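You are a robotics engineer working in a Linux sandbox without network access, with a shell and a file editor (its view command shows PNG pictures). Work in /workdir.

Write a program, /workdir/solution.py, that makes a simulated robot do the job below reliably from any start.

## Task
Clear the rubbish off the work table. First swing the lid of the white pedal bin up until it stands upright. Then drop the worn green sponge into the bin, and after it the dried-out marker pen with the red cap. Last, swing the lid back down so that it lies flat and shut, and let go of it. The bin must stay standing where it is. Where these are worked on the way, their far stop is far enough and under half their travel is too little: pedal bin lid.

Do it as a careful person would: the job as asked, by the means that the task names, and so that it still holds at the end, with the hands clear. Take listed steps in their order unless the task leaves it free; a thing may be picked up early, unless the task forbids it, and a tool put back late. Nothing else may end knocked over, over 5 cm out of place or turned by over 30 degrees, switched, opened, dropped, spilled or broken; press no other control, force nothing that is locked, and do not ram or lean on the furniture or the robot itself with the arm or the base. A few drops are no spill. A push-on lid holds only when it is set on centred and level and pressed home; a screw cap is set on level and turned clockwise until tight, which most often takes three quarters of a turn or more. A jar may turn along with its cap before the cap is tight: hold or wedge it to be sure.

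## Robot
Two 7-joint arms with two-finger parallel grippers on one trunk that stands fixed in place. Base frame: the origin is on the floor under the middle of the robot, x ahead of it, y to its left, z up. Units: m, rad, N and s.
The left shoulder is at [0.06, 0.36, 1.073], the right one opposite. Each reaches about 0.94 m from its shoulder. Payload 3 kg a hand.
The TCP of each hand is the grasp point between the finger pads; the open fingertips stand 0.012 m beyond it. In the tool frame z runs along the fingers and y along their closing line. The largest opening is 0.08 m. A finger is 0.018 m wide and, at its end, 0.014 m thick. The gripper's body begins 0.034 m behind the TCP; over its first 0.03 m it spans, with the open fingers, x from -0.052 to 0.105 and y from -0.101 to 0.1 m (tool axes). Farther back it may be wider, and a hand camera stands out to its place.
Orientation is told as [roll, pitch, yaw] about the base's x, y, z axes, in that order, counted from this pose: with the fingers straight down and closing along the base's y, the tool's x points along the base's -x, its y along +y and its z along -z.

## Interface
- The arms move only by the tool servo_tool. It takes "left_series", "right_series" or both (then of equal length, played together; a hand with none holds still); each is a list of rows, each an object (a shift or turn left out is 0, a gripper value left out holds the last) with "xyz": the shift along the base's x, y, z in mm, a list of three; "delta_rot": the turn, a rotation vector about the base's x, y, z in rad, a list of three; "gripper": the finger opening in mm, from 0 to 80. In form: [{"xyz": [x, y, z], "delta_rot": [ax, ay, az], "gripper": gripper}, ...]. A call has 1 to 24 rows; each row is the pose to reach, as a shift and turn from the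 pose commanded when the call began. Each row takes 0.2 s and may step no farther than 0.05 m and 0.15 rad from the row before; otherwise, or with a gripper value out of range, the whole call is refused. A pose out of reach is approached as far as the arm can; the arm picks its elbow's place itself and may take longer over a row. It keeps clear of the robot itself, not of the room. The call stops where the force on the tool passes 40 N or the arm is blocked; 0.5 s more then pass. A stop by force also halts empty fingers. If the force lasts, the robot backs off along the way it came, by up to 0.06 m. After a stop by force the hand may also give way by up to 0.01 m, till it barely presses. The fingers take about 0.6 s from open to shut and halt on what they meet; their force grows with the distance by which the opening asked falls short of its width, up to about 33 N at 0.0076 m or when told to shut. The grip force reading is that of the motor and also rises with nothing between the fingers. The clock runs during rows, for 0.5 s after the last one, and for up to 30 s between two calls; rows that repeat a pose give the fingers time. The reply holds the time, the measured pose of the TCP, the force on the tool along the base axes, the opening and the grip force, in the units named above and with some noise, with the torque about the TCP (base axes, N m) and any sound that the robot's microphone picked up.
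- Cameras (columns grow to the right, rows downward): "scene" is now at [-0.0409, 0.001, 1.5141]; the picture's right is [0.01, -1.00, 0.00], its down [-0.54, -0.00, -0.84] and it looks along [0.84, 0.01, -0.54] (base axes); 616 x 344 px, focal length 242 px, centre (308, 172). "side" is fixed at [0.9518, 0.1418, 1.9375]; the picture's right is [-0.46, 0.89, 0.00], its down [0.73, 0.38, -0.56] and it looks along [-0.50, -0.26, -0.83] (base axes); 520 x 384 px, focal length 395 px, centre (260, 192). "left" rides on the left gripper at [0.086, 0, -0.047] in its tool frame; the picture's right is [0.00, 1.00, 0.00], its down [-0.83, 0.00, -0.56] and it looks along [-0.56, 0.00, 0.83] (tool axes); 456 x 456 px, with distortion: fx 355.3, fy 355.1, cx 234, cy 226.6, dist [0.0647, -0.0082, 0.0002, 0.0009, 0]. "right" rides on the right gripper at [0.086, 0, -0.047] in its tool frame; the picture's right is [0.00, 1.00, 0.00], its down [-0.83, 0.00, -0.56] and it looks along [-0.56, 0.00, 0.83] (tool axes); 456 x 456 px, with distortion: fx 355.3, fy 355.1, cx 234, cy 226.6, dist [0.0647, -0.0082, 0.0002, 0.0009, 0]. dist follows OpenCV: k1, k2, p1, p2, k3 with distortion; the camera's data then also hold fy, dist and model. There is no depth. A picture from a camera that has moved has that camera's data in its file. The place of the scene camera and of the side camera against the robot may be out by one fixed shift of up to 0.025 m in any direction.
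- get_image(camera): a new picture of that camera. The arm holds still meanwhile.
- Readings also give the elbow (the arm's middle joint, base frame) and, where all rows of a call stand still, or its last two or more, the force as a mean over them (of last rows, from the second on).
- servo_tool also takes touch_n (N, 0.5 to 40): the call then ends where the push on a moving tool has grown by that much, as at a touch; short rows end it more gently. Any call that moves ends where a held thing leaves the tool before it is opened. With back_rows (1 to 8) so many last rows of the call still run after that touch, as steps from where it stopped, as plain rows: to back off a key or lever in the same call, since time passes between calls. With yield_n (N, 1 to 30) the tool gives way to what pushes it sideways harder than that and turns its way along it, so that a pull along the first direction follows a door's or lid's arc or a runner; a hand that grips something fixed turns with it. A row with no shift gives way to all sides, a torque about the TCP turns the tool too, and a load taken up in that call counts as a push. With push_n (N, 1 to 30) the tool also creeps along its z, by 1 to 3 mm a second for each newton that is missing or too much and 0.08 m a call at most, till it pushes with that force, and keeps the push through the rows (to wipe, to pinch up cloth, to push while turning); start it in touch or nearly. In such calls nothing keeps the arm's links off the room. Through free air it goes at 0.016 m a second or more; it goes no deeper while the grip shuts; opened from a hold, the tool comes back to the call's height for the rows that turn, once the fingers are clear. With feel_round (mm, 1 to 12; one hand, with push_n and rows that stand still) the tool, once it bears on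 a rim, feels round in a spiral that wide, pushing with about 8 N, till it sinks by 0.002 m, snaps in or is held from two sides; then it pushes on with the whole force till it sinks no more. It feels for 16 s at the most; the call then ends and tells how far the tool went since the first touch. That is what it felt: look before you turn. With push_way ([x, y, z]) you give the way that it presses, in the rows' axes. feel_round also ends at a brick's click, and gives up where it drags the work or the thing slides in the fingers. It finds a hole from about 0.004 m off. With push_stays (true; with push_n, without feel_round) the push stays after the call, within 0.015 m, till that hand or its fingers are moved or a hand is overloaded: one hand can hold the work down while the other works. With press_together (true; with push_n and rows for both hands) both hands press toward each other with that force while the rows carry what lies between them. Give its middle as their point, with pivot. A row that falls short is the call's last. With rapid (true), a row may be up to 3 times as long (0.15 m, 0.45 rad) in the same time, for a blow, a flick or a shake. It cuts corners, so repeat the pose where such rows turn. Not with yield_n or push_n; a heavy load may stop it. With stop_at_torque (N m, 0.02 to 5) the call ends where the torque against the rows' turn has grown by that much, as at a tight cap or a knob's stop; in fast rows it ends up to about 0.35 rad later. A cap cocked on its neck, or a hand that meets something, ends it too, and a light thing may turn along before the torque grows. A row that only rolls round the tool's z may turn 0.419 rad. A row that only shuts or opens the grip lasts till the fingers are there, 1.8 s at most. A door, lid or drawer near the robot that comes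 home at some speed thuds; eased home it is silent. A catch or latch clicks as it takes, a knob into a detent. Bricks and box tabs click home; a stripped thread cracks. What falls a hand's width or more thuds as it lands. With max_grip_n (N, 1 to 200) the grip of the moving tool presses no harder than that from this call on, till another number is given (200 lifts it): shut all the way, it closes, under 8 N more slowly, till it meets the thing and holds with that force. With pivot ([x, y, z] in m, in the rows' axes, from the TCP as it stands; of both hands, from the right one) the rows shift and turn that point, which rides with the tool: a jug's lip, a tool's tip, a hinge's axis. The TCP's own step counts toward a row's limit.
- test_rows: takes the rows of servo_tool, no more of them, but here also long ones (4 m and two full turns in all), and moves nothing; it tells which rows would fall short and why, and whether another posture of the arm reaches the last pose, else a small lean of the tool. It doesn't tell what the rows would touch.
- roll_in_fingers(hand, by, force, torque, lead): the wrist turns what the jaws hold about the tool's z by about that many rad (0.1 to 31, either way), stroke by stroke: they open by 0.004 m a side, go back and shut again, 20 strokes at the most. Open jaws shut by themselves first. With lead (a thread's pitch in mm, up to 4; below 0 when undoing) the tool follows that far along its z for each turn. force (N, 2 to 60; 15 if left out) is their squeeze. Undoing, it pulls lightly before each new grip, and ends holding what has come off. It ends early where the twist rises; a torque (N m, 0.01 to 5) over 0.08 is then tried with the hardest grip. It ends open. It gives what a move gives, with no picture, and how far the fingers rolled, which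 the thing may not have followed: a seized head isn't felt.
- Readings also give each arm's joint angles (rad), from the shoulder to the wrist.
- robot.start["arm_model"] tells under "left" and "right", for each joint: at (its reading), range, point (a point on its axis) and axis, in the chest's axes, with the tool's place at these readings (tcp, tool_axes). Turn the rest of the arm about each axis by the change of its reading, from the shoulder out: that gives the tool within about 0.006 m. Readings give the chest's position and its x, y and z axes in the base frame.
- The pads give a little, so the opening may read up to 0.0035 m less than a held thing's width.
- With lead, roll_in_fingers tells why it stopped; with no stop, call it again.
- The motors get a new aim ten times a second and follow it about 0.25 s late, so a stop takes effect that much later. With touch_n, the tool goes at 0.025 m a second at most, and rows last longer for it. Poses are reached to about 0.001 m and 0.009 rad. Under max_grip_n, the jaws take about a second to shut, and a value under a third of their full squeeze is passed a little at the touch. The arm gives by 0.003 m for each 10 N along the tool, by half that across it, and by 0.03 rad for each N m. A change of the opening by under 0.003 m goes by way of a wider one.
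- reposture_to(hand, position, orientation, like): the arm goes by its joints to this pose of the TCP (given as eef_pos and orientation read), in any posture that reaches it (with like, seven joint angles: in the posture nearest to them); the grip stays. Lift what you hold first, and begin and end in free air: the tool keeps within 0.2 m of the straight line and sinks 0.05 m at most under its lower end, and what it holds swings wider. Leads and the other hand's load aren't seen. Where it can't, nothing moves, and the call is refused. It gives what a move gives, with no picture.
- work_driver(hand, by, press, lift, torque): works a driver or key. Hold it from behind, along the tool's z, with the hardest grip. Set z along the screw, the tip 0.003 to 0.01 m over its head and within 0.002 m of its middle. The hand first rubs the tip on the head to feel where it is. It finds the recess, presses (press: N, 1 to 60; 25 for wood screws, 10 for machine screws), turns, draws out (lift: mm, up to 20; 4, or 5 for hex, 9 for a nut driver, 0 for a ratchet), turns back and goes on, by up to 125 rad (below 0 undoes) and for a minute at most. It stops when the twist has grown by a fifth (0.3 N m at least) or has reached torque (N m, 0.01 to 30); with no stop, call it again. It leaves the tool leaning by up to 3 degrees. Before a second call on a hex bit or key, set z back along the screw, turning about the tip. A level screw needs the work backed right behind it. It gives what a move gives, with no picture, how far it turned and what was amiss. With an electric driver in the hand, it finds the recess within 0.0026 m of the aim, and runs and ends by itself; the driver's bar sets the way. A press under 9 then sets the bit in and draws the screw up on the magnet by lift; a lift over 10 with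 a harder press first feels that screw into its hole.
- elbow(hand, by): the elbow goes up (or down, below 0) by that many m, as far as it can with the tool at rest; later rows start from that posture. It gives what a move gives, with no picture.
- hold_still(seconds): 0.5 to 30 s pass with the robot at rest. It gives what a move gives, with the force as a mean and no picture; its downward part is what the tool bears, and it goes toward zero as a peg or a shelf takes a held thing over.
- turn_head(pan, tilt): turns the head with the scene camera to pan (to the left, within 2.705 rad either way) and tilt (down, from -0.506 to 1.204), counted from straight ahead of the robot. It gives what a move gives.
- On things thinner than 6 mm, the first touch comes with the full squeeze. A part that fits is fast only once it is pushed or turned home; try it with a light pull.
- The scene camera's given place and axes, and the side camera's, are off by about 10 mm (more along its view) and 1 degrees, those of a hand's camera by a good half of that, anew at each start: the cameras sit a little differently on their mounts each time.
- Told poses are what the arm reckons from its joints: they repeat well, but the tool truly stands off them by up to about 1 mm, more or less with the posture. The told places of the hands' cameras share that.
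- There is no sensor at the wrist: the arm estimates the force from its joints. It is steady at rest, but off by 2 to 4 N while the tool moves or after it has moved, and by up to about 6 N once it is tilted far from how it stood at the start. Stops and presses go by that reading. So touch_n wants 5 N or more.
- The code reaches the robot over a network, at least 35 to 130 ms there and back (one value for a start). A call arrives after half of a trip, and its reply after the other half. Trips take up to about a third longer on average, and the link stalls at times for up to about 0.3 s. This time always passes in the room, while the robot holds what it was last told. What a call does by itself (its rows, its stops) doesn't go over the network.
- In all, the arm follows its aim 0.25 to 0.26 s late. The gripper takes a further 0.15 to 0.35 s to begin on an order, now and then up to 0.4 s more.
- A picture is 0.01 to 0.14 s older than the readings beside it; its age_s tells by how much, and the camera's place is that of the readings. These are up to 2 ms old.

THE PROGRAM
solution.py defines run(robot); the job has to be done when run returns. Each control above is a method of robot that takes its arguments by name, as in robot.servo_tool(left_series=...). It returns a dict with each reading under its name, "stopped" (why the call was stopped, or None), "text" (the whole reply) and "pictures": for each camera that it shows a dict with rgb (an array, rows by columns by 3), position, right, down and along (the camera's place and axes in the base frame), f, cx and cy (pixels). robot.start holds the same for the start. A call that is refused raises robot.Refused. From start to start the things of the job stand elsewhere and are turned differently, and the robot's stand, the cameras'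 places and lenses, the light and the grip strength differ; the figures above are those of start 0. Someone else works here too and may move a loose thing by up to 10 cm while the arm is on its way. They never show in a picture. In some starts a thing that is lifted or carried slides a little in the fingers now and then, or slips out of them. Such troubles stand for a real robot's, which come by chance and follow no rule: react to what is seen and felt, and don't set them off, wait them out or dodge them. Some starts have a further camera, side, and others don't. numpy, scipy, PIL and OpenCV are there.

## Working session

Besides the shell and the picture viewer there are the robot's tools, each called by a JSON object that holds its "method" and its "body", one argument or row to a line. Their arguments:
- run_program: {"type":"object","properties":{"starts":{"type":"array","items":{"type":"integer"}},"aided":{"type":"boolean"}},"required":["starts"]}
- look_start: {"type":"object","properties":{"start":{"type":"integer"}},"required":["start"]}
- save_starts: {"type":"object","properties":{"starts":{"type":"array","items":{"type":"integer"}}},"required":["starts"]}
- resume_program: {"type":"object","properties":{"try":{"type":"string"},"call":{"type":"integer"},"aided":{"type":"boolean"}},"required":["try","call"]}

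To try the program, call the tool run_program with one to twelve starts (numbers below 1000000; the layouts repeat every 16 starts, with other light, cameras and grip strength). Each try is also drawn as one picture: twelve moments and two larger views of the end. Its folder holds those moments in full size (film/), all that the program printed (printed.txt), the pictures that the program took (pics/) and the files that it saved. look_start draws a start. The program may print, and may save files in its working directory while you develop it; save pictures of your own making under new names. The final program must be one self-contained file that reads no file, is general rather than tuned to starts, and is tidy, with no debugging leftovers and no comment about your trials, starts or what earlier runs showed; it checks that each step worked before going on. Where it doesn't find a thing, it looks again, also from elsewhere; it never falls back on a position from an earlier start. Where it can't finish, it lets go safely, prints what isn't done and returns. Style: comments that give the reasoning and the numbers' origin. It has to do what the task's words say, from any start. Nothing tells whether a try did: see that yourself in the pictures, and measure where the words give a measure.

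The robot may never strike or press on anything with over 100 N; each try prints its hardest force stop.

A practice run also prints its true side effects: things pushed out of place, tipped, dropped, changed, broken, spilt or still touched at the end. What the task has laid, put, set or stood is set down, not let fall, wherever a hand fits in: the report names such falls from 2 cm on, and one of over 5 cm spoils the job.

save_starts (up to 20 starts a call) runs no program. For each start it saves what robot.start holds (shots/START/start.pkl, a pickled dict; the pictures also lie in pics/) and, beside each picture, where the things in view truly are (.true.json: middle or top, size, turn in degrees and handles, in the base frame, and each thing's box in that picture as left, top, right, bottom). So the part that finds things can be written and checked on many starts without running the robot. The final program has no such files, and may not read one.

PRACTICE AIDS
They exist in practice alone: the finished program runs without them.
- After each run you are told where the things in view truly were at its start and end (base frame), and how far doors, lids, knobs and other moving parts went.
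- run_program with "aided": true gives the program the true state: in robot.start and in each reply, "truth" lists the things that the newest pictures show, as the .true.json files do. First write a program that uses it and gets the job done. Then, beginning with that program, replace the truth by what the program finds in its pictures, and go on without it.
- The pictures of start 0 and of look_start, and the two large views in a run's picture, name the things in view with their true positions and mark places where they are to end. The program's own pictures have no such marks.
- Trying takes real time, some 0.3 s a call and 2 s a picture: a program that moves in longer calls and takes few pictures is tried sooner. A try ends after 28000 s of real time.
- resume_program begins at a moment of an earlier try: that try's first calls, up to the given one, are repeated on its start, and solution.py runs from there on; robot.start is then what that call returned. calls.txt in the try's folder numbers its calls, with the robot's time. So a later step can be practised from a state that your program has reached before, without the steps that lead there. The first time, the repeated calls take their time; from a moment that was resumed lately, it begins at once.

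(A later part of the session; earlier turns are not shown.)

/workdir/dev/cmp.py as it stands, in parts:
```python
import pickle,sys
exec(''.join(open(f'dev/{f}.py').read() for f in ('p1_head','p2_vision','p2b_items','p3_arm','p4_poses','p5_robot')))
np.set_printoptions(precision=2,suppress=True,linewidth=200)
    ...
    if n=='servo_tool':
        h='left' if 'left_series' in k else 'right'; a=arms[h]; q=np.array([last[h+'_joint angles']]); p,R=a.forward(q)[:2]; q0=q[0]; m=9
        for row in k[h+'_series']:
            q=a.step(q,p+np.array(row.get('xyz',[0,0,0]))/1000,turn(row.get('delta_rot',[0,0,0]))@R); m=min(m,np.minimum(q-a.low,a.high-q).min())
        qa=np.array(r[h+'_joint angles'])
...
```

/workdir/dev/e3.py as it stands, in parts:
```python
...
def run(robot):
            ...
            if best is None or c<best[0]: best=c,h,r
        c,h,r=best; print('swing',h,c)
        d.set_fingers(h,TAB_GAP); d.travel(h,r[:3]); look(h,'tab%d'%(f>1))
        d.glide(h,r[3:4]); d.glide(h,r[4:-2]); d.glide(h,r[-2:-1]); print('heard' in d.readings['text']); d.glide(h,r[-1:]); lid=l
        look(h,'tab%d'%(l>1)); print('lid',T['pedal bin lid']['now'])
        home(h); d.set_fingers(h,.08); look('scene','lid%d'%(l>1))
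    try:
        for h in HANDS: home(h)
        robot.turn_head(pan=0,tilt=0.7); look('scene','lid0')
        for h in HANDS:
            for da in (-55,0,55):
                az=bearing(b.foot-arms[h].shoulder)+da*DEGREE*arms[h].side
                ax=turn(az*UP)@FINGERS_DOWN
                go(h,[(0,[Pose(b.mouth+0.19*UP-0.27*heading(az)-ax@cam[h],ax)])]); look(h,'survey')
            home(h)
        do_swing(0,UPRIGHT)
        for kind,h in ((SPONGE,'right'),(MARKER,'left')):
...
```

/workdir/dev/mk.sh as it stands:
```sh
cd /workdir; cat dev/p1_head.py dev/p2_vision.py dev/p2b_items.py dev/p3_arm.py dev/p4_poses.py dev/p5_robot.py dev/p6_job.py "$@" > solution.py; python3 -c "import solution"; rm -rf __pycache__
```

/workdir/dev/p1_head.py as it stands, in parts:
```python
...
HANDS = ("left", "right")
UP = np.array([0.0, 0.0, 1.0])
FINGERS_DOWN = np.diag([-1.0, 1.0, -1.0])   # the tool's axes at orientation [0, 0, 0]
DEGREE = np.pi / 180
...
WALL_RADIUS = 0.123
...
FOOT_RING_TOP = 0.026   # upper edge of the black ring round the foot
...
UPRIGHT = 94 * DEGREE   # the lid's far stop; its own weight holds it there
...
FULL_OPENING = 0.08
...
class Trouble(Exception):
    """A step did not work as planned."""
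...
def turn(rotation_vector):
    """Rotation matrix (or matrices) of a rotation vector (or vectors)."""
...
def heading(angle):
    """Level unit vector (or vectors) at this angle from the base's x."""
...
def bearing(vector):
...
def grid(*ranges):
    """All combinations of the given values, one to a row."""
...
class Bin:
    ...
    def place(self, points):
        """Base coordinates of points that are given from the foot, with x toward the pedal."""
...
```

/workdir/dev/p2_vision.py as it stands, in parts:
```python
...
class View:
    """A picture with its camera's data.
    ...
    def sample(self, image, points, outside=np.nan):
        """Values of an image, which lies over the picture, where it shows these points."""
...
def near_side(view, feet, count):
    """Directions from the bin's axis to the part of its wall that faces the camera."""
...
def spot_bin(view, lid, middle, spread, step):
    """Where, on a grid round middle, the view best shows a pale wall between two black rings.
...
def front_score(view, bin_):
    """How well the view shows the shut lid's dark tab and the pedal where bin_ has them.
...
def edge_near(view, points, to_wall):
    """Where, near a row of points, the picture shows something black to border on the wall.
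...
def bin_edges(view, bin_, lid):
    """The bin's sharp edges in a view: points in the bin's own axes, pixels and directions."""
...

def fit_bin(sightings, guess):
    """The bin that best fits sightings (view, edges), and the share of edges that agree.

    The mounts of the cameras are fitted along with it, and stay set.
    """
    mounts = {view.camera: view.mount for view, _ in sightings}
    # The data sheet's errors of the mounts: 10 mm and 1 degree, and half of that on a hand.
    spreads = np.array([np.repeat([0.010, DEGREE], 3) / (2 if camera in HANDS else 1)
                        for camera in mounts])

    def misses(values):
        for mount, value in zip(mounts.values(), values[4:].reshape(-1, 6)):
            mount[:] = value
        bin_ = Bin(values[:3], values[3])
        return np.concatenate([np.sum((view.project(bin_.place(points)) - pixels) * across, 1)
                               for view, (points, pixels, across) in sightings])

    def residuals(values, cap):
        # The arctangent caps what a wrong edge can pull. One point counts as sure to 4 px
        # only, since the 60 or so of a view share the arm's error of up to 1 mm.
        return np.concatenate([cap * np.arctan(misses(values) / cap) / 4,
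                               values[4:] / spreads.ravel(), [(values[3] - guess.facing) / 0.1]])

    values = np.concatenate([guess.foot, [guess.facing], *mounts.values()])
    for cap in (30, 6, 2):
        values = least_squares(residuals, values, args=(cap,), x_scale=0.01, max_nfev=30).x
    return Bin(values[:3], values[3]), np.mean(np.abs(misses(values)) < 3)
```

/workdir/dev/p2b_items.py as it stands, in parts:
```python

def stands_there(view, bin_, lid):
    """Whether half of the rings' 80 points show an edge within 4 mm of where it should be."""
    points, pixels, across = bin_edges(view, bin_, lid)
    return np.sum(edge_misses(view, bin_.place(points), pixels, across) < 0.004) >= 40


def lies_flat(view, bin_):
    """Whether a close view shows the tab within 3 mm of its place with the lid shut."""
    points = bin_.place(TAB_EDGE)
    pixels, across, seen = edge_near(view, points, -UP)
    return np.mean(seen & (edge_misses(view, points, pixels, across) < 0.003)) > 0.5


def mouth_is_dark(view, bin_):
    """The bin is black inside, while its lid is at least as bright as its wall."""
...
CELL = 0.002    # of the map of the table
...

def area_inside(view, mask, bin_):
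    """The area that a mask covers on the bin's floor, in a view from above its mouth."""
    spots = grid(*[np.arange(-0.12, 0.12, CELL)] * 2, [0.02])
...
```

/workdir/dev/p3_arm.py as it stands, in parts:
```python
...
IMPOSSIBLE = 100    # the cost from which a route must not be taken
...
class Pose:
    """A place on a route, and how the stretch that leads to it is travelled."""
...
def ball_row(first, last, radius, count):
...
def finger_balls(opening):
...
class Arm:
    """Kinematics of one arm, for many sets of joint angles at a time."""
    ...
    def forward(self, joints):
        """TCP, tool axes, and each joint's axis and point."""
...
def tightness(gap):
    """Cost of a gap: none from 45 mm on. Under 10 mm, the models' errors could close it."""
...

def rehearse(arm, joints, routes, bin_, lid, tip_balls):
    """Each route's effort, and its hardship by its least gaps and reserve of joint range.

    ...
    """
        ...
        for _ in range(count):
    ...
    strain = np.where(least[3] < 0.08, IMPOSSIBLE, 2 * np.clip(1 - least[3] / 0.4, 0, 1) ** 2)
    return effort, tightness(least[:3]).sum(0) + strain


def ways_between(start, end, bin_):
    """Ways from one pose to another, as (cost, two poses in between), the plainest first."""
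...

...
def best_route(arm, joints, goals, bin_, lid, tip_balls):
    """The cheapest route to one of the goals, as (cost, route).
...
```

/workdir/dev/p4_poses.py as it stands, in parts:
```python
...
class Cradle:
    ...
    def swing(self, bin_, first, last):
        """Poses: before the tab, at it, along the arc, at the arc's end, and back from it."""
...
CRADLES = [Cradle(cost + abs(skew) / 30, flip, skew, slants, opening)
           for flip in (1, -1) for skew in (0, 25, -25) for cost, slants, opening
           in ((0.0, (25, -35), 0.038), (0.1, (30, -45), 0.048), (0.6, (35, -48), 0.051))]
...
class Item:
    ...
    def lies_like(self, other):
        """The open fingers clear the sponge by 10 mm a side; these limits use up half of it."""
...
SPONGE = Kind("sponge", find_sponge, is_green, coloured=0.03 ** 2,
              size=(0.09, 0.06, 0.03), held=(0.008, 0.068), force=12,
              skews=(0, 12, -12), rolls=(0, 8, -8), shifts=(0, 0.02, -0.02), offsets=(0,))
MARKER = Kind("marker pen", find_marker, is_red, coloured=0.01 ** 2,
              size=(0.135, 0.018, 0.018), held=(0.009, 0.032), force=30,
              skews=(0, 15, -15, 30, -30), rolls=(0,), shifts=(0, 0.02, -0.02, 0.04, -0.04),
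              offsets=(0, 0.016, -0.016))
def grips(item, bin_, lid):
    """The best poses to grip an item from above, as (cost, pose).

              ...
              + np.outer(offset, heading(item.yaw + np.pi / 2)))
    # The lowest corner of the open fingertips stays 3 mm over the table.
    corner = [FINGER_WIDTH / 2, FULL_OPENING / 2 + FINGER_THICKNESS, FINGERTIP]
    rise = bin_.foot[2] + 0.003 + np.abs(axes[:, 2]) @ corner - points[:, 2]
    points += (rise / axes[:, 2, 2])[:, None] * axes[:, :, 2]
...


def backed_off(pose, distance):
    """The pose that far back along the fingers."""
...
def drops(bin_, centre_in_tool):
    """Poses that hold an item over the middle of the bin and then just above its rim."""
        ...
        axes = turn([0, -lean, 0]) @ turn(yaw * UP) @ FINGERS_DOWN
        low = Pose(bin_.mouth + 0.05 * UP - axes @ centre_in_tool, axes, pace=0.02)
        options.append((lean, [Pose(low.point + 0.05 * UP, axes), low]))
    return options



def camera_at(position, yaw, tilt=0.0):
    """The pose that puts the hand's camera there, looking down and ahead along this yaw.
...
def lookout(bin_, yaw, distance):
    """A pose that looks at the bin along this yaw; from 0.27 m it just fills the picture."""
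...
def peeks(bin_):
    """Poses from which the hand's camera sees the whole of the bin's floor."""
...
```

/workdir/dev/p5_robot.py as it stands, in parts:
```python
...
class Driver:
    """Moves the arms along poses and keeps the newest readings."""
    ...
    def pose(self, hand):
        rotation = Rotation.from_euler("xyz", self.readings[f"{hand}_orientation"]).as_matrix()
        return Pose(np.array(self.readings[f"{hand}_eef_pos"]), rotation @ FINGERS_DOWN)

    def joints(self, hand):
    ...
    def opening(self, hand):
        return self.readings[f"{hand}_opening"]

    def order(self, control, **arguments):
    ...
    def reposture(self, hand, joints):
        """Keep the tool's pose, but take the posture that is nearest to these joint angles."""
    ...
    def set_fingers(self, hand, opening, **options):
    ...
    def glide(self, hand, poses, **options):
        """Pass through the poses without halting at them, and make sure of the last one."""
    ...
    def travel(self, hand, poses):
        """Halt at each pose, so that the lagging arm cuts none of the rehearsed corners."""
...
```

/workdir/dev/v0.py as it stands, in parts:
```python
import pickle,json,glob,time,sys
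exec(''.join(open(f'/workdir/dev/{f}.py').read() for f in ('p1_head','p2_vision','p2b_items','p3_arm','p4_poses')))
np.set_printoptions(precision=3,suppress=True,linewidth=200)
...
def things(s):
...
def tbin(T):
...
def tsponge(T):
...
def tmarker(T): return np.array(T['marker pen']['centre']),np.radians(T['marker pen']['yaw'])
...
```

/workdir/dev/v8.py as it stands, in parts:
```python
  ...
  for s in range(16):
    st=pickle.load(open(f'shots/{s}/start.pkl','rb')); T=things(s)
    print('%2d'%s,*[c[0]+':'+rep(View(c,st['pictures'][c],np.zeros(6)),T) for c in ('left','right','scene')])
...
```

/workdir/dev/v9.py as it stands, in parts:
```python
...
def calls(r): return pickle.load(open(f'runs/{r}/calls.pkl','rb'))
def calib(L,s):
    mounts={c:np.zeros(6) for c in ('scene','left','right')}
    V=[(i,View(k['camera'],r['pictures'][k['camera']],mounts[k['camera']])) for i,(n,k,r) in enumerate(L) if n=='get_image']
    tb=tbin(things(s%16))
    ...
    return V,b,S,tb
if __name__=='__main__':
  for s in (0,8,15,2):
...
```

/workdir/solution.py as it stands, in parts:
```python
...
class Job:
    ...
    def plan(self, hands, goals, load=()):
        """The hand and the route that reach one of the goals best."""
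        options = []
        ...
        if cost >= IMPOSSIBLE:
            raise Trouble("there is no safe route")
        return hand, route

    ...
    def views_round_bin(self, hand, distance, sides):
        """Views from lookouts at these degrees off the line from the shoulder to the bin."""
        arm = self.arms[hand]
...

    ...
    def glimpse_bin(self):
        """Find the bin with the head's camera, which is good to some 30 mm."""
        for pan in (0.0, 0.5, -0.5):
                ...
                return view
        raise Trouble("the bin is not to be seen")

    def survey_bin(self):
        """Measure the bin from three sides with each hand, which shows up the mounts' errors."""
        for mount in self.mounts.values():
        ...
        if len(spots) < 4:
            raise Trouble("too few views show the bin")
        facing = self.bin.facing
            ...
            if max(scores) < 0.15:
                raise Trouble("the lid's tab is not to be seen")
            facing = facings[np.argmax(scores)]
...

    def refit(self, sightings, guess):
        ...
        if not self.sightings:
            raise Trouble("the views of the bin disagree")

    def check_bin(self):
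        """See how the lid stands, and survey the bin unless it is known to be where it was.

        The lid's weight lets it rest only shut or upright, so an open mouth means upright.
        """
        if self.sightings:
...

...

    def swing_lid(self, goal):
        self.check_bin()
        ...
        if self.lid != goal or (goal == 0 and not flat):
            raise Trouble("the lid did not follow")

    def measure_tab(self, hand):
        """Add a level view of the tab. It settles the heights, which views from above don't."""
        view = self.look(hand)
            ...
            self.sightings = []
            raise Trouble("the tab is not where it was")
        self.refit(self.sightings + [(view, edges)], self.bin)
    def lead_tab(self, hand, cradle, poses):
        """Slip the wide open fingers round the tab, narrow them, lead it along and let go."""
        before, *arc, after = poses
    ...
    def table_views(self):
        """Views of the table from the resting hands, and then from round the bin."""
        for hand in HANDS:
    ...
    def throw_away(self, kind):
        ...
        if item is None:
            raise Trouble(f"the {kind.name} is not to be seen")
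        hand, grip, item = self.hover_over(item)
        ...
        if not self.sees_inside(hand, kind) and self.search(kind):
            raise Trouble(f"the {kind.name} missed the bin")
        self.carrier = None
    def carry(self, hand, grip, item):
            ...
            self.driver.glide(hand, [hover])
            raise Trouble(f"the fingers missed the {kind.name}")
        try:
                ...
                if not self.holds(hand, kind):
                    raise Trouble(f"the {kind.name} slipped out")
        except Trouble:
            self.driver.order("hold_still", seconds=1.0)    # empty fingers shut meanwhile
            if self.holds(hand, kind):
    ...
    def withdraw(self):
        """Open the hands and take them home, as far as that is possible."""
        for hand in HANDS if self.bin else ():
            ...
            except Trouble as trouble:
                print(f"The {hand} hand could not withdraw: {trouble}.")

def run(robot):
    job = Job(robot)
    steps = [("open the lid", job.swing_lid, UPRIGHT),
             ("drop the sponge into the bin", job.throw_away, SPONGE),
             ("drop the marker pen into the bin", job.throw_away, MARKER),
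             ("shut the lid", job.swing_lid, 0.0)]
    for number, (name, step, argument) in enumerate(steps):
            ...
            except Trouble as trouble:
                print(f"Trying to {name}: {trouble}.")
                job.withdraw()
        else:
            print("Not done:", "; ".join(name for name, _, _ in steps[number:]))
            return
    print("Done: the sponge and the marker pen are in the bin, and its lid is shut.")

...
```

```bash
cd /workdir && python3 - <<'E'
import pickle,numpy as np
exec(''.join(open(f'dev/{f}.py').read() for f in ('p1_head','p2_vision','p2b_items','p3_arm')))
np.set_printoptions(precision=2,suppress=True,linewidth=200)
for s,h,a,b in ((0,'left',43,59),(2,'right',43,59),(15,'left',84,103)):
    L=pickle.load(open(f'runs/008_start{s}/calls.pkl','rb')); print(s)
    for i in range(a,b):
        n,k,r=L[i]
        if 'left_eef_pos' in r: print('  ',i,n[:5],np.array(r[h+'_eef_pos']),np.array(r[h+'_joint angles']),np.array(r[h+'_elbow']))
    arm=Arm(L[0][2],h); q0=np.array(L[b-2][2][h+'_joint angles']); q1=np.array(L[b-1][2][h+'_joint angles'])
    print(arm.forward(np.linspace(q0,q1,5))[0].tolist().__repr__()[:0], arm.forward(np.linspace(q0,q1,5))[0][1:4].ravel())
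E
```

```text
0
   43 servo [0.36 0.27 1.21] [ 0.   -0.98  0.32  2.56 -0.01  1.26 -0.24] [-0.16  0.34  1.31]
   44 servo [0.39 0.11 1.15] [ 0.06 -0.84  0.7   2.64 -0.14  0.76 -0.2 ] [-0.14  0.32  1.33]
   45 servo [ 0.42 -0.05  1.09] [-0.4  -0.76  1.29  2.48 -0.48  0.31 -0.09] [-0.1   0.21  1.32]
   47 servo [ 0.42 -0.05  1.1 ] [-0.39 -0.76  1.28  2.49 -0.48  0.29 -0.09] [-0.09  0.21  1.32]
   48 servo [ 0.47 -0.05  1.07] [-0.66 -0.76  1.45  2.42 -0.52  0.18 -0.05] [-0.06  0.17  1.31]
   49 servo [ 0.47 -0.05  1.07] [-0.66 -0.76  1.45  2.42 -0.52  0.18 -0.05] [-0.06  0.17  1.31]
   50 servo [ 0.61 -0.05  1.27] [-1.11 -0.25  1.72  1.75 -0.41  0.73 -0.63] [0.09 0.24 1.38]
   51 servo [ 0.72 -0.05  1.3 ] [-1.89 -0.59  2.17  1.16  0.15  0.95 -1.06] [0.19 0.18 1.31]
   52 servo [ 0.74 -0.05  1.29] [-1.99 -0.67  2.21  1.02  0.21  1.   -1.09] [0.22 0.17 1.29]
   53 servo [ 0.74 -0.05  1.29] [-2.   -0.67  2.22  1.    0.21  1.02 -1.09] [0.22 0.17 1.29]
   54 servo [ 0.7  -0.05  1.34] [-1.89 -0.58  2.15  1.04  0.16  1.09 -1.07] [0.19 0.18 1.31]
   55 servo [ 0.7  -0.05  1.34] [-1.89 -0.58  2.15  1.04  0.16  1.09 -1.07] [0.19 0.18 1.31]
   56 servo [ 0.34 -0.05  1.34] [-0.89  0.24  2.16  1.51 -0.47  1.81  0.69] [0.13 0.34 1.39]
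   57 servo [0.34 0.43 1.27] [-1.65  1.43  2.59  2.14 -0.73  2.25  0.89] [0.08 0.67 1.19]
   58 repos [0.34 0.43 1.27] [-0.23 -0.8  -0.01  2.25  0.    1.69 -0.24] [-0.11  0.32  1.35]
 [0.39 0.29 1.1  0.38 0.32 1.01 0.39 0.38 1.1 ]
2
   43 servo [ 0.36 -0.27  1.21] [ 0.01 -0.99  0.3   2.57 -0.01  1.25 -0.26] [-0.16 -0.34  1.31]
   44 servo [ 0.39 -0.11  1.15] [ 0.07 -0.84  0.69  2.65 -0.13  0.75 -0.23] [-0.14 -0.32  1.33]
   45 servo [0.42 0.05 1.09] [-0.39 -0.78  1.28  2.51 -0.47  0.25 -0.1 ] [-0.1  -0.21  1.31]
   47 servo [0.42 0.05 1.1 ] [-0.38 -0.77  1.27  2.5  -0.47  0.27 -0.11] [-0.1  -0.21  1.32]
   48 servo [0.47 0.05 1.07] [-0.66 -0.77  1.44  2.43 -0.51  0.14 -0.07] [-0.06 -0.16  1.31]
   49 servo [0.47 0.05 1.07] [-0.66 -0.77  1.44  2.43 -0.51  0.14 -0.07] [-0.06 -0.16  1.31]
   50 servo [0.61 0.05 1.27] [-1.11 -0.23  1.72  1.76 -0.42  0.71 -0.65] [ 0.1  -0.25  1.38]
   51 servo [0.72 0.05 1.3 ] [-1.9  -0.6   2.18  1.14  0.16  0.96 -1.07] [ 0.19 -0.18  1.31]
   52 servo [0.74 0.05 1.29] [-2.   -0.68  2.22  1.    0.22  1.02 -1.11] [ 0.22 -0.17  1.29]
   53 servo [0.74 0.05 1.29] [-2.   -0.68  2.22  1.    0.22  1.02 -1.11] [ 0.22 -0.17  1.29]
   54 servo [0.7  0.05 1.34] [-1.89 -0.58  2.16  1.04  0.17  1.08 -1.09] [ 0.19 -0.18  1.31]
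   55 servo [0.7  0.05 1.34] [-1.89 -0.58  2.16  1.04  0.17  1.09 -1.09] [ 0.19 -0.18  1.31]
   56 servo [ 0.34 -0.43  1.34] [-2.03  1.05  2.62  1.96 -0.53  2.1   0.54] [-0.01 -0.59  1.29]
   57 servo [ 0.34 -0.43  1.27] [-2.06  1.18  2.58  2.2  -0.58  2.    0.58] [-0.03 -0.62  1.26]
   58 repos [ 0.34 -0.43  1.27] [-0.23 -0.81 -0.    2.26 -0.01  1.69 -0.23] [-0.11 -0.32  1.35]
 [ 0.4  -0.34  1.08  0.39 -0.37  1.01  0.4  -0.41  1.11]
15
   84 servo [0.5  0.29 0.97] [-0.07 -0.14  0.22  2.52  0.05  0.76 -0.13] [0.09 0.34 1.4 ]
   85 servo [0.58 0.22 0.81] [ 0.04  0.44  0.21  2.24 -0.19  0.48  0.01] [0.27 0.34 1.32]
   87 servo [0.59 0.22 0.72] [ 0.09  0.7   0.14  2.14 -0.28  0.32  0.08] [0.32 0.33 1.26]
   88 servo [0.59 0.22 0.72] [ 0.09  0.7   0.14  2.14 -0.28  0.32  0.08] [0.32 0.33 1.26]
   89 servo [0.59 0.22 0.81] [ 0.02  0.45  0.22  2.22 -0.2   0.49  0.02] [0.27 0.34 1.32]
   90 servo [0.55 0.39 1.38] [-0.26 -0.36  0.07  1.78  0.31  1.38  0.39] [0.03 0.35 1.4 ]
   91 servo [ 0.5  -0.11  1.41] [-0.93 -0.44  1.55  1.37 -0.18  1.15  1.43] [0.05 0.2  1.36]
   92 servo [ 0.57 -0.11  1.15] [-1.78 -0.65  2.18  1.19  0.52  1.54  1.02] [0.17 0.15 1.3 ]
   93 servo [ 0.57 -0.11  1.1 ] [-1.75 -0.66  2.2   1.31  0.52  1.43  1.01] [0.17 0.14 1.29]
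   94 servo [ 0.57 -0.11  1.1 ] [-1.75 -0.66  2.2   1.31  0.52  1.43  1.01] [0.17 0.14 1.29]
   95 servo [ 0.57 -0.12  1.11] [-1.88 -0.7   2.34  1.12  0.41  1.59  0.22] [0.19 0.14 1.28]
   96 servo [ 0.56 -0.13  1.12] [-1.9  -0.73  2.41  1.03  0.28  1.64 -0.6 ] [0.2  0.14 1.27]
   97 servo [ 0.56 -0.13  1.13] [-1.83 -0.67  2.4   1.13  0.17  1.54 -1.42] [0.18 0.14 1.28]
   99 servo [ 0.32 -0.11  1.27] [-1.16 -0.04  2.22  1.5  -0.    1.71  0.37] [0.1  0.28 1.39]
   100 servo [0.34 0.43 1.27] [-1.86  1.31  2.57  2.17 -0.66  2.12  0.73] [0.02 0.65 1.22]
   101 servo [0.34 0.43 1.27] [-1.86  1.3   2.57  2.17 -0.66  2.12  0.74] [0.02 0.65 1.23]
   102 repos [0.34 0.43 1.27] [-0.23 -0.81 -0.    2.26 -0.01  1.69 -0.23] [-0.11  0.32  1.35]
 [0.39 0.31 1.08 0.39 0.34 1.01 0.39 0.4  1.1 ]
```

```bash
cd /workdir && python3 - <<'E'
import re
p='dev/p2b_items.py'; s=open(p).read()
old=s[s.index('def stands_there'):s.index('def lies_flat')]
new='''def stands_there(bin_, earlier, view):
    """Whether two views from the same place show the foot ring at the same pixels."""
    ring = bin_.foot + WALL_RADIUS * near_side(view, bin_.foot[None], 40)[0] + FOOT_RING_TOP * UP
    before, _, seen = edge_near(earlier, ring, UP)
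    now, _, still_seen = edge_near(view, ring, UP)
    # One pixel of the head's camera is 4 mm there.
    return np.sum(seen & still_seen & (np.linalg.norm(now - before, axis=1) < 1)) > 0.6 * seen.sum()


'''
s=s.replace(old,new); open(p,'w').write(s)
E
cat > /tmp/t1.py <<'E'
import sys; sys.path.insert(0,'dev')
from v9 import *
for s in (0,8,15,2):
    L=calls(f'008_start{s}'); V,b,S,tb=calib(L,s); H=[v for i,v in V if v.camera=='scene']
    out=[]
    for v in H[1:]:
        ring = b.foot + WALL_RADIUS * near_side(v, b.foot[None], 40)[0] + FOOT_RING_TOP * UP
        a,_,sa=edge_near(H[0],ring,UP); c,_,sc=edge_near(v,ring,UP)
        out.append((int(sa.sum()),int(np.sum(sa&sc&(np.linalg.norm(a-c,axis=1)<1))),int(np.sum(sa&sc&(np.linalg.norm(a-c,axis=1)<.6)))))
    print(s,out)
    # shifted picture
    import copy
    for dx,dy in ((1,0),(2,0),(3,0),(0,1),(0,2),(6,0)):
        w=copy.copy(H[1]); w.grey=np.roll(w.grey,(dy,dx),(0,1)); print((dx,dy),stands_there(b,H[0],w),end=' ')
    print()
E
python3 /tmp/t1.py
```

```text
0 [(40, 40, 40), (40, 40, 40), (40, 40, 40), (40, 40, 40), (40, 40, 40), (40, 40, 40)]
(1, 0) True (2, 0) False (3, 0) False (0, 1) True (0, 2) False (6, 0) False 
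8 [(40, 40, 40), (40, 40, 40), (40, 40, 40), (40, 40, 40), (40, 40, 40)]
(1, 0) True (2, 0) False (3, 0) False (0, 1) True (0, 2) False (6, 0) False 
15 [(40, 40, 40), (40, 40, 40), (40, 40, 40), (40, 40, 40), (40, 40, 40)]
(1, 0) True (2, 0) False (3, 0) False (0, 1) True (0, 2) False (6, 0) False 
2 [(40, 40, 40), (40, 40, 40), (40, 40, 40), (40, 40, 40), (40, 40, 40), (40, 40, 40), (40, 40, 40), (40, 40, 40), (40, 40, 40), (40, 40, 40)]
(1, 0) True (2, 0) False (3, 0) False (0, 1) True (0, 2) False (6, 0) False 
```

```bash
cd /workdir && python3 - <<'E'
p='dev/p2_vision.py'; s=open(p).read()
s=s.replace('''def fit_bin(sightings, guess):
    """The bin that best fits sightings (view, edges), and the share of edges that agree.

    The mounts of the cameras are fitted along with it, and stay set.
    """''','''def fit_bin(sightings, guess, height_error):
    """The bin that best fits sightings (view, edges), and the share of edges that agree.

    The guess's height counts as sure to the given error. The mounts of the cameras are fitted
    along with the bin, and stay set.
    """''')
s=s.replace('''                               values[4:] / spreads.ravel(), [(values[3] - guess.facing) / 0.1]])''',
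'''                               (values[2:4] - [guess.foot[2], guess.facing]) / [height_error, 0.1],
                               values[4:] / spreads.ravel()])''')
open(p,'w').write(s)

p='dev/p2b_items.py'; s=open(p).read()
s=s.replace('''def area_inside(view, mask, bin_):''','''def overlap(colour, middle, views):
    """The share of a coloured top round middle that two views show at the same place."""
    spots = middle + grid(*[np.arange(-0.08, 0.08, CELL)] * 2, [0])
    masks = np.array([view.sample(colour(view), spots) for view in views])
    masks = masks[:, np.isfinite(masks).all(0)]
    return masks.min(0).sum() / (masks.max(0).sum() + 1)


def area_inside(view, mask, bin_):''')
open(p,'w').write(s)

p='dev/p4_poses.py'; s=open(p).read()
s=s.replace("stays 3 mm over the table.","stays 4 mm over the table, whose height is known\n    # to 2 mm. That still leaves them 4 mm below the pen's middle.")
s=s.replace("bin_.foot[2] + 0.003 +","bin_.foot[2] + 0.004 +")
s=s.replace("bin_.mouth + 0.05 * UP - axes @ centre_in_tool","bin_.mouth + 0.06 * UP - axes @ centre_in_tool")
s=s.replace("return options\n\n\n\ndef","return options\n\n\ndef")
open(p,'w').write(s)
E
cat > dev/p6_job.py <<'E'


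# ---------------------------------------------------------------------------- the job

# The resting posture of either arm: elbow up and fingers down, some 0.28 m ahead of the
# shoulder and 0.2 m above it. From there the hand's camera overlooks its half of the table.
HOME_JOINTS = np.array([-0.24, -0.81, 0.0, 2.26, 0.0, 1.69, -0.24])
HOVER = 0.10    # from there an item is seen whole, and the fingertips are well above it
ATTEMPTS = 5    # for each step


class Job:
    def __init__(self, robot):
        self.robot = robot
        self.driver = Driver(robot)
        self.arms = {hand: Arm(robot.start, hand) for hand in HANDS}
        self.mounts = {camera: np.zeros(6) for camera in ("scene", *HANDS)}
        self.bin = None
        self.lid = 0.0
        self.table = None       # its height, once that is measured closely
        self.sightings = []     # of the bin where it stands now; empty until it is surveyed
        self.head_view = None   # from the time of that survey
        self.carrier = None     # the hand that last held the item at hand

    # ---- looking and moving

    def look(self, camera):
        picture = self.robot.get_image(camera=camera)["pictures"][camera]
        return View(camera, picture, self.mounts[camera])

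    def plan(self, hands, goals, load=()):
        """The hand and the route that reach one of the goals best."""
        options = []
        for hand in hands:
            tips = finger_balls(self.driver.opening(hand)) + list(load)
            options.append((*best_route(self.arms[hand], self.driver.joints(hand), goals,
                                        self.bin, self.lid, tips), hand))
        cost, route, hand = min(options, key=lambda option: option[0])
        if cost >= IMPOSSIBLE:
            raise Trouble("there is no safe route")
        return hand, route

    def go(self, hand, goals, load=()):
        self.driver.travel(hand, self.plan([hand], goals, load)[1])

    def go_home(self, hand):
        tcp, axes = (value[0] for value in self.arms[hand].forward(HOME_JOINTS[None])[:2])
        if np.linalg.norm(self.driver.pose(hand).point - tcp) > 0.02:
            self.go(hand, [(0.0, [Pose(tcp, axes)])])
        # Every round trip leaves the elbow further out, which would use up the joints' range.
        if np.abs(self.driver.joints(hand) - HOME_JOINTS).max() > 0.3:
            self.driver.reposture(hand, HOME_JOINTS)

    def views_round_bin(self, hand, distance, sides):
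        """Views from lookouts at these degrees off the line from the shoulder to the bin."""
        arm = self.arms[hand]
        for degrees in sides:
            yaw = bearing(self.bin.foot - arm.shoulder) + arm.side * degrees * DEGREE
            try:
                route = self.plan([hand], [(0.0, [lookout(self.bin, yaw, distance)])])[1]
            except Trouble:
                continue    # the other lookouts have to do
            self.driver.travel(hand, route)
            yield self.look(hand)

    # ---- the bin

    def glimpse_bin(self):
        """Find the bin with the head's camera, which is good to some 30 mm."""
        for pan in (0.0, 0.5, -0.5):
            self.driver.order("turn_head", pan=pan, tilt=0.7)
            view = self.head_view = self.look("scene")
            # Search all that is in reach, on a table of any usual height.
            foot, _ = spot_bin(view, self.lid, np.array([0.62, 0, 0.72]), (0.24, 0.6, 0.15), 0.015)
            foot, score = spot_bin(view, self.lid, foot, (0.04, 0.04, 0.04), 0.005)
            if score > 0.4:
                rough = Bin(foot, self.bin.facing if self.bin else np.pi)
                self.fit([(view, bin_edges(view, rough, self.lid))], rough)
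                return
        raise Trouble("the bin is not to be seen")

    def survey_bin(self):
        """Measure the bin from three sides with each hand, which shows up the mounts' errors."""
        self.sightings = []
        for mount in self.mounts.values():
            mount[:] = 0
        self.glimpse_bin()
        views = [self.head_view]
        for hand in HANDS:
            self.go_home(hand)
        for hand in HANDS:
            views += self.views_round_bin(hand, 0.27, (-55, 0, 55))
            self.go_home(hand)
        spots = [(view, *spot_bin(view, self.lid, self.bin.foot, (0.06, 0.06, 0.06), 0.005))
                 for view in views]
        spots = [(view, foot) for view, foot, score in spots if score > 0.35]
        if len(spots) < 4:
            raise Trouble("too few views show the bin")
        facing = self.bin.facing
        if self.lid == 0:
            facings = np.arange(0, 360, 2) * DEGREE
            scores = [sum(front_score(view, Bin(foot, facing)) for view, foot in spots)
                      for facing in facings]
            if max(scores) < 0.15:
                raise Trouble("the lid's tab is not to be seen")
            facing = facings[np.argmax(scores)]
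        sightings = [(view, bin_edges(view, Bin(foot, facing), self.lid)) for view, foot in spots]
        if not self.fit(sightings, Bin(spots[-1][1], facing)):
            raise Trouble("the views of the bin disagree")
        self.sightings = sightings

    def fit(self, sightings, guess):
        """Place the bin by these sightings, and tell whether they agree."""
        if self.table:
            guess = Bin(np.append(guess.foot[:2], self.table), guess.facing)
        self.bin, agreement = fit_bin(sightings, guess, 0.0002 if self.table else 1.0)
        return agreement > 0.8

    def check_bin(self):
        """See how the lid stands, and survey the bin unless it is known to be where it was.

        The lid's weight lets it rest only shut or upright, so an open mouth means upright.
        """
        if self.sightings:
            view = self.look("scene")
            self.lid = UPRIGHT if mouth_is_dark(view, self.bin) else 0.0
            if stands_there(self.bin, self.head_view, view):
                return
        self.survey_bin()

    # ---- the lid

    def swing_lid(self, goal):
        self.check_bin()
        if self.lid == goal:
            return
        swings = [(cradle.cost, cradle.swing(self.bin, self.lid, goal)) for cradle in CRADLES]
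        hand, route = self.plan(HANDS, swings)
        cradle = next(cradle for cradle, (_, poses) in zip(CRADLES, swings)
                      if poses[-1] is route[-1])
        self.driver.travel(hand, route[:3])
        if self.lid == 0:
            self.measure_tab(hand)
        self.lead_tab(hand, cradle, cradle.swing(self.bin, self.lid, goal))
        self.lid = goal
        ajar = goal == 0 and not lies_flat(self.look(hand), self.bin)
        self.go_home(hand)
        self.check_bin()
        if ajar or self.lid != goal:
            raise Trouble("the lid did not follow")

    def measure_tab(self, hand):
        """Add a level view of the tab. It settles the heights, which views from above don't."""
        view = self.look(hand)
        edges = bin_edges(view, self.bin, 0)
        if len(edges[0]) < 10 or not self.fit(self.sightings + [(view, edges)], self.bin):
            self.sightings = []
            raise Trouble("the tab is not where it was")
        self.table = self.bin.foot[2]

    def lead_tab(self, hand, cradle, poses):
        """Slip the wide open fingers round the tab, narrow them, lead it along and let go."""
        before, *arc, after = poses
        try:
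            self.driver.travel(hand, [before, arc[0]])
            self.driver.set_fingers(hand, cradle.opening)
            self.driver.glide(hand, arc[1:-1])
            self.driver.glide(hand, arc[-1:])
        except Trouble:
            # Letting go halfway would slam the lid, so it is first led back.
            here = self.driver.pose(hand).point
            reached = np.argmin([np.linalg.norm(pose.point - here) for pose in arc])
            self.driver.glide(hand, [replace(pose, pace=0.01) for pose in arc[reached::-1]])
            self.driver.set_fingers(hand, FULL_OPENING)
            self.driver.glide(hand, [before])
            raise
        self.driver.set_fingers(hand, FULL_OPENING)
        self.driver.glide(hand, [after])

    # ---- the rubbish

    def table_views(self):
        """Views of the table from the resting hands, and then from round the bin."""
        for hand in HANDS:
            yield self.look(hand)
        for hand in HANDS:
            yield from self.views_round_bin(hand, 0.38, (-75, -35, 40))
            self.go_home(hand)

    def find(self, kind, view):
        found = kind.find(view, self.bin.foot[2])
        return Item(kind, *found) if found else None

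    def search(self, kind):
        for view in self.table_views():
            item = self.find(kind, view)
            if item:
                return item
        return None

    def sees_inside(self, hand, kind):
        self.go(hand, peeks(self.bin))
        view = self.look(hand)
        self.go_home(hand)
        return area_inside(view, kind.colour(view), self.bin) > kind.coloured

    def holds(self, hand, kind):
        return kind.held[0] < self.driver.opening(hand) < kind.held[1]

    def reach_for(self, item):
        """Put the open fingers round the item, following it if it is moved meanwhile."""
        kind, hands = item.kind, HANDS
        for _ in range(6):
            goals = [(cost, [backed_off(grip, HOVER), grip])
                     for cost, grip in grips(item, self.bin, self.lid)]
            if not goals:
                raise Trouble(f"the {kind.name} lies too close to the bin")
            hand, route = self.plan(hands, goals)
            hands = [hand]
            self.driver.travel(hand, route[:-1])
            above = self.look(hand)
            planned, item = item, self.find(kind, above)
            if item is None:
                raise Trouble(f"the {kind.name} is no longer there")
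            if item.lies_like(planned):
                grip = replace(route[-1], point=route[-1].point + item.centre - planned.centre)
                top = item.centre + kind.size[2] / 2 * UP
                if (self.lower(hand, grip)
                        and overlap(kind.colour, top, (above, self.look(hand))) > 0.0):
                    return hand, grip, item
                self.driver.glide(hand, [backed_off(grip, HOVER)])
        raise Trouble(f"the fingers do not get round the {kind.name}")

    def lower(self, hand, grip):
        """Go down to a grip, and tell whether the hand got there before it touched anything."""
        try:
            self.driver.glide(hand, [grip], touch_n=15)
        except Trouble:
            pass
        # A touch in the last 6 mm is only the table.
        return np.linalg.norm(self.driver.pose(hand).point - grip.point) < 0.006

    def throw_away(self, kind):
        self.swing_lid(UPRIGHT)
        # It may have slipped out of the fingers right into the bin.
        if self.carrier and self.sees_inside(self.carrier, kind):
            self.carrier = None
            return
        item = self.search(kind)
        if item is None:
            raise Trouble(f"the {kind.name} is not to be seen")
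        for hand in HANDS:
            self.go_home(hand)
        hand, grip, item = self.reach_for(item)
        self.carry(hand, grip, item)
        # Should it lie hidden in the bin, it is enough that it is nowhere on the table.
        if not self.sees_inside(hand, kind) and self.search(kind):
            raise Trouble(f"the {kind.name} missed the bin")
        self.carrier = None

    def carry(self, hand, grip, item):
        """Grip the item and let it fall over the bin. If the way is barred, put it back."""
        kind, hover = item.kind, replace(backed_off(grip, HOVER), pace=0.02)
        # The closing fingers bring the item's middle onto their own middle plane.
        centre = (item.centre - grip.point) @ grip.axes * [1, 0, 1]
        length, width, _ = kind.size
        half = heading(item.yaw) @ grip.axes * (length - width) / 2
        load = ball_row(centre - half, centre + half, width / 2 + 0.005, 6)
        self.driver.set_fingers(hand, 0, max_grip_n=kind.force)
        if not self.holds(hand, kind):
            self.driver.set_fingers(hand, FULL_OPENING)
            self.driver.glide(hand, [hover])
            raise Trouble(f"the fingers missed the {kind.name}")
        self.carrier = hand
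        try:
            self.driver.glide(hand, [hover])
            for pose in self.plan([hand], drops(self.bin, centre), load)[1]:
                self.driver.glide(hand, [pose])
                if not self.holds(hand, kind):
                    raise Trouble(f"the {kind.name} slipped out")
        except Trouble:
            self.driver.order("hold_still", seconds=1.0)    # empty fingers shut meanwhile
            if self.holds(hand, kind):
                self.go(hand, [(0.0, [hover])], load)
                self.lower(hand, grip)
                self.driver.set_fingers(hand, FULL_OPENING)
                self.driver.glide(hand, [hover])
            raise
        self.driver.set_fingers(hand, FULL_OPENING)

    def withdraw(self):
        """Open the hands and take them home, as far as that is possible."""
        for hand in HANDS if self.bin else ():
            try:
                if self.driver.opening(hand) < FULL_OPENING - 0.004:
                    self.driver.set_fingers(hand, FULL_OPENING)
                self.go_home(hand)
            except Trouble as trouble:
                print(f"The {hand} hand could not withdraw: {trouble}.")


def run(robot):
    job = Job(robot)
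    steps = [("open the lid", job.swing_lid, UPRIGHT),
             ("drop the sponge into the bin", job.throw_away, SPONGE),
             ("drop the marker pen into the bin", job.throw_away, MARKER),
             ("shut the lid", job.swing_lid, 0.0)]
    for number, (name, step, argument) in enumerate(steps):
        for _ in range(ATTEMPTS):
            try:
                step(argument)
                break
            except Trouble as trouble:
                print(f"Trying to {name}: {trouble}.")
                job.withdraw()
        else:
            print("Not done:", "; ".join(name for name, _, _ in steps[number:]))
            return
    print("Done: the sponge and the marker pen are in the bin, and its lid is shut.")
E
cat > dev/mock.py <<'E'
# kinematic mock of the whole job, with true places
import sys; sys.path.insert(0,'dev')
from v0 import *
exec(''.join(open(f'/workdir/dev/{f}.py').read() for f in ('p5_robot','p6_job')))
class Mock:
    class Refused(Exception): pass
    def __init__(s,st):
        s.start=st; s.arms={h:Arm(st,h) for h in HANDS}; s.q={h:np.array(st[h+'_joint angles']) for h in HANDS}; s.op={h:.08 for h in HANDS}; s.rep=[]; s.t=0; s.q3=0
        s.start={**st,**s.read()}
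    def read(s):
        r={'stopped':None}
        for h in HANDS:
            p,R=s.arms[h].forward(s.q[h][None])[:2]
            r[h+'_eef_pos']=p[0].tolist(); r[h+'_orientation']=Rotation.from_matrix(R[0]@FINGERS_DOWN).as_euler('xyz').tolist(); r[h+'_joint angles']=s.q[h].tolist(); r[h+'_opening']=s.op[h]
        return r
    def servo_tool(s,**k):
        h='left' if 'left_series' in k else 'right'; a=s.arms[h]; q=s.q[h][None]; p,R=a.forward(q)[:2]
        for row in k[h+'_series']:
            q=a.step(q,p+np.array(row.get('xyz',[0,0,0]))/1000,turn(row.get('delta_rot',[0,0,0]))@R); s.t+=.2; s.q3=max(s.q3,abs(q[0,2]))
            if 'gripper' in row: s.op[h]=max(row['gripper']/1000,.02)
        s.t+=.7; s.q[h]=q[0]; return s.read()
    def reposture_to(s,hand,like,**k):
        s.rep.append(np.abs(s.q[hand]-like).max()); s.q[hand]=np.array(like); return s.read()
    def hold_still(s,**k): return s.read()
class MJ(Job):
    def look(s,c): return None
    def check_bin(s):
        if not s.sightings:
            s.bin=s.tb; s.sightings=[1]
            for h in HANDS: s.go_home(h)
            if s.full:
              for h in HANDS: s.nv.append(len(list(s.views_round_bin(h,.27,(-55,0,55))))); s.go_home(h)
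    def measure_tab(s,h): pass
    def find(s,kind,v): return s.items[kind.name]
    def plan(s,hands,goals,load=()):
        options=[]
        for hand in hands:
            tips = finger_balls(s.driver.opening(hand)) + list(load)
            options.append((*best_route(s.arms[hand], s.driver.joints(hand), goals, s.bin, s.lid, tips), hand))
        cost, route, hand = min(options, key=lambda option: option[0])
        tag=sys._getframe(1).f_code.co_name
        if tag=='go': tag=sys._getframe(2).f_code.co_name
        if tag in('swing_lid','reach_for','carry') or cost>1.5: s.plans.append('%s:%s%.1f%s'%(tag[:2],hand[0],cost,'/%.2f'%max(p.point[2] for p in route) if tag=='carry' else ''))
        if cost >= IMPOSSIBLE: raise Trouble("there is no safe route")
        return hand, route
overlap=lambda *a:1; lies_flat=lambda *a:True; area_inside=lambda *a:1
for K in (SPONGE,MARKER): K.colour=lambda v:None
def make(s,full=False):
    T=things(s); m=Mock(pickle.load(open(f'shots/{s}/start.pkl','rb'))); j=MJ(m); j.tb=tbin(T); j.plans=[]; j.full=full; j.nv=[]
    j.items={'sponge':Item(SPONGE,*tsponge(T)),'marker pen':Item(MARKER,*tmarker(T))}; return m,j
def whole(s,full=False):
    m,j=make(s,full); t=time.process_time()
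    try:
        j.swing_lid(UPRIGHT); j.throw_away(SPONGE); j.throw_away(MARKER); j.swing_lid(0.)
    except Trouble as e: j.plans.append(str(e))
    return '%2d %s | flips %d q3 %.1f t%.0f cpu%.0f %s'%(s,' '.join(j.plans),sum(r>1.5 for r in m.rep),m.q3,m.t,time.process_time()-t,j.nv or '')
if __name__=='__main__':
    from multiprocessing import Pool
    if len(sys.argv)>1: HOME_JOINTS[:]=eval(sys.argv[1])
    with Pool() as P:
        for o in P.imap(whole,range(16)): print(o,flush=True)
E
nproc; OMP_NUM_THREADS=1 OPENBLAS_NUM_THREADS=1 python3 dev/mock.py
```

```text
2
 0 sw:l0.9 re:r0.4 ca:r0.7/1.16 re:l0.6 ca:l0.5/1.16 sw:l1.0 | flips 1 q3 2.6 t139 cpu6 
 1 sw:r1.0 re:r0.5 ca:r0.7/1.16 re:l0.4 ca:l0.4/1.16 sw:l1.0 | flips 0 q3 1.3 t138 cpu5 
 2 sw:r0.9 re:r1.4 ca:r2.0/1.37 re:l0.4 ca:l0.5/1.16 sw:l1.0 | flips 1 q3 2.6 t145 cpu6 
 3 sw:l0.9 re:r0.4 ca:r0.6/1.16 re:l0.3 ca:l0.5/1.16 sw:r0.9 | flips 1 q3 2.6 t145 cpu5 
 4 sw:l1.0 re:r0.7 ca:r0.8/1.16 re:l0.5 ca:l0.5/1.16 sw:l1.0 | flips 1 q3 2.6 t144 cpu5 
 5 sw:l0.9 re:r0.4 ca:r0.6/1.16 re:l1.7 ca:l0.5/1.17 sw:r1.0 | flips 1 q3 2.6 t137 cpu6 
 6 sw:r1.0 re:r1.3 ca:r2.0/1.37 re:l0.4 ca:l2.8/1.16 sw:r1.0 | flips 0 q3 1.3 t145 cpu6 
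 7 sw:r1.5 re:r0.4 ca:r0.6/1.16 re:l0.5 ca:l0.5/1.16 sw:r1.6 | flips 0 q3 1.1 t145 cpu5 
 8 sw:l1.0 re:r0.5 ca:r2.2/1.41 re:l1.0 ca:l1.5/1.17 sw:l1.1 | flips 0 q3 0.9 t145 cpu7 
 9 sw:l1.0 re:r0.4 ca:r0.7/1.16 re:l0.6 ca:l1.0/1.16 sw:r1.0 | flips 0 q3 1.3 t138 cpu6 
10 sw:r1.1 re:r2.9 ca:r1.7/1.23 re:l1.2 ca:l0.9/1.16 sw:r1.1 | flips 0 q3 1.3 t142 cpu6 
11 sw:r1.0 re:r0.4 ca:r0.7/1.16 re:l1.4 ca:l0.9/1.16 sw:r1.0 | flips 0 q3 1.3 t143 cpu5 
12 sw:r1.1 re:r0.4 ca:r0.6/1.16 re:l0.5 ca:l0.5/1.16 sw:l1.2 | flips 0 q3 1.8 t143 cpu6 
13 sw:l1.0 re:r0.6 ca:r0.9/1.16 re:l0.9 ca:l0.6/1.16 sw:l1.0 | flips 1 q3 2.6 t138 cpu5 
14 sw:l1.0 re:r0.7 ca:r0.9/1.16 re:l0.6 ca:l0.6/1.16 sw:l0.9 | flips 1 q3 2.6 t139 cpu5 
15 sw:r0.7 re:r0.4 ca:r0.7/1.16 re:l0.4 ca:l2.7/1.42 go:l2.7 sw:r0.8 | flips 0 q3 0.8 t142 cpu8 
```

```bash
cd /workdir && cat > /tmp/t2.py <<'E'
import sys; sys.path.insert(0,'dev')
import mock
from mock import *
src=open('dev/p3_arm.py').read()
f=src[src.index('def rehearse'):src.index('def ways_between')].replace('def rehearse','def reh').replace('return effort, tightness(least[:3]).sum(0) + strain','return effort, tightness(least[:3]).sum(0) + strain, least')
exec(f)
def show(j,hand,goals,load):
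    arm=j.arms[hand]; q=j.driver.joints(hand); here=Pose(*(v[0] for v in arm.forward(q[None])[:2])); print('here',here.point,here.axes[:,2],here.axes[:,0],'bin',j.bin.foot,j.bin.facing)
    opts=[(gi,wi,c+wc,w+p) for gi,(c,p) in enumerate(goals) for wi,(wc,w) in enumerate(ways_between(here,p[0],j.bin))]
    e,h,l=reh(arm,q,[o[3] for o in opts],j.bin,j.lid,finger_balls(.03)+list(load))
    for wi in range(9):
        i=min((i for i,o in enumerate(opts) if o[1]==wi),key=lambda i:e[i]+h[i]+opts[i][2]); print('  way',wi,'goal',opts[i][0],'eff %.2f hard %.2f'%(e[i],h[i]),l[:,i])
for s,K in ((2,SPONGE),(6,MARKER),(8,SPONGE),(15,MARKER)):
    m,j=make(s); j.check_bin(); j.lid=UPRIGHT; P=j.plan
    def plan(hands,goals,load=()):
        if len(load): show(j,hands[0],goals,load)
        return P(hands,goals,load)
    j.plan=plan; print(s,K.name); j.throw_away(K)
E
python3 /tmp/t2.py
```

```text
2 sponge
here [ 0.727 -0.179  0.805] [-0.471  0.169 -0.866] [-0.815  0.293  0.5  ] bin [0.6  0.05 0.7 ] 3.141592653589793
  way 0 goal 8 eff 0.33 hard 212.59 [ 0.016 -0.038 -0.055  0.47 ]
  way 1 goal 14 eff 0.55 hard 204.97 [ 0.037 -0.025  0.014 -1.   ]
  way 2 goal 23 eff 0.76 hard 303.61 [-0.019  0.007  0.028 -1.   ]
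  way 3 goal 23 eff 0.81 hard 200.99 [ 0.056  0.008  0.022 -1.   ]
  way 4 goal 14 eff 0.68 hard 102.15 [0.047 0.002 0.015 0.467]
  way 5 goal 8 eff 0.78 hard 100.66 [0.038 0.009 0.028 0.495]
  way 6 goal 8 eff 0.83 hard 0.47 [0.046 0.05  0.028 0.353]
  way 7 goal 23 eff 1.02 hard 100.38 [ 0.056  0.035  0.032 -1.   ]
  way 8 goal 8 eff 0.52 hard 211.41 [ 0.031 -0.065 -0.027  0.649]
6 marker pen
here [0.757 0.217 0.816] [-0. -0. -1.] [-0.961 -0.276  0.   ] bin [ 0.65 -0.05  0.7 ] 3.141592653589793
  way 0 goal 10 eff 0.29 hard 210.42 [ 0.018 -0.046 -0.028  0.467]
  way 1 goal 6 eff 0.54 hard 2.61 [0.043 0.02  0.011 0.463]
  way 2 goal 6 eff 0.54 hard 2.57 [0.043 0.021 0.011 0.448]
  way 3 goal 9 eff 0.53 hard 1.98 [0.047 0.031 0.013 0.274]
  way 4 goal 8 eff 0.52 hard 2.62 [0.047 0.022 0.012 0.274]
  way 5 goal 14 eff 0.80 hard 100.18 [ 0.044  0.034  0.056 -0.038]
  way 6 goal 12 eff 0.77 hard 100.00 [ 0.048  0.064  0.056 -1.   ]
  way 7 goal 12 eff 0.63 hard 0.14 [0.047 0.064 0.056 0.296]
  way 8 goal 14 eff 0.55 hard 208.37 [ 0.027 -0.053 -0.005  0.314]
8 sponge
here [ 0.662 -0.557  0.816] [-0. -0. -1.] [-0.894 -0.447  0.   ] bin [ 0.577 -0.108  0.7  ] 1.6714649789527254
  way 0 goal 7 eff 0.54 hard 319.21 [-0.068 -0.062 -0.032  0.388]
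  way 1 goal 7 eff 0.65 hard 213.10 [ 0.021 -0.06  -0.042  0.406]
  way 2 goal 11 eff 0.52 hard 212.27 [ 0.025 -0.06  -0.037  0.858]
  way 3 goal 11 eff 0.57 hard 212.58 [ 0.027 -0.058 -0.043  0.749]
  way 4 goal 14 eff 0.57 hard 213.26 [ 0.014 -0.057 -0.041  0.749]
  way 5 goal 20 eff 1.09 hard 1.36 [0.057 0.038 0.015 0.873]
  way 6 goal 20 eff 1.14 hard 1.36 [0.057 0.038 0.016 0.571]
  way 7 goal 13 eff 0.70 hard 204.86 [ 0.055 -0.015 -0.013  0.457]
  way 8 goal 13 eff 0.53 hard 205.44 [-0.01  -0.021  0.031  0.318]
15 marker pen
here [0.584 0.22  0.816] [-0. -0. -1.] [-0.934  0.358 -0.   ] bin [ 0.571 -0.113  0.7  ] 4.622630806194739
  way 0 goal 13 eff 0.41 hard 316.36 [-0.047 -0.067 -0.02   0.54 ]
  way 1 goal 11 eff 0.44 hard 210.54 [ 0.026 -0.059 -0.021  0.789]
  way 2 goal 11 eff 0.44 hard 210.28 [ 0.025 -0.056 -0.021  0.789]
  way 3 goal 11 eff 0.49 hard 210.11 [ 0.025 -0.055 -0.02   0.776]
  way 4 goal 10 eff 0.47 hard 210.95 [ 0.016 -0.057 -0.02   0.639]
  way 5 goal 0 eff 1.04 hard 1.63 [0.022 0.038 0.031 0.2  ]
  way 6 goal 0 eff 1.09 hard 1.61 [0.023 0.038 0.031 0.202]
  way 7 goal 9 eff 0.64 hard 205.66 [ 0.021 -0.013 -0.015  0.776]
  way 8 goal 13 eff 0.57 hard 104.53 [ 0.024 -0.024  0.027  0.467]
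```

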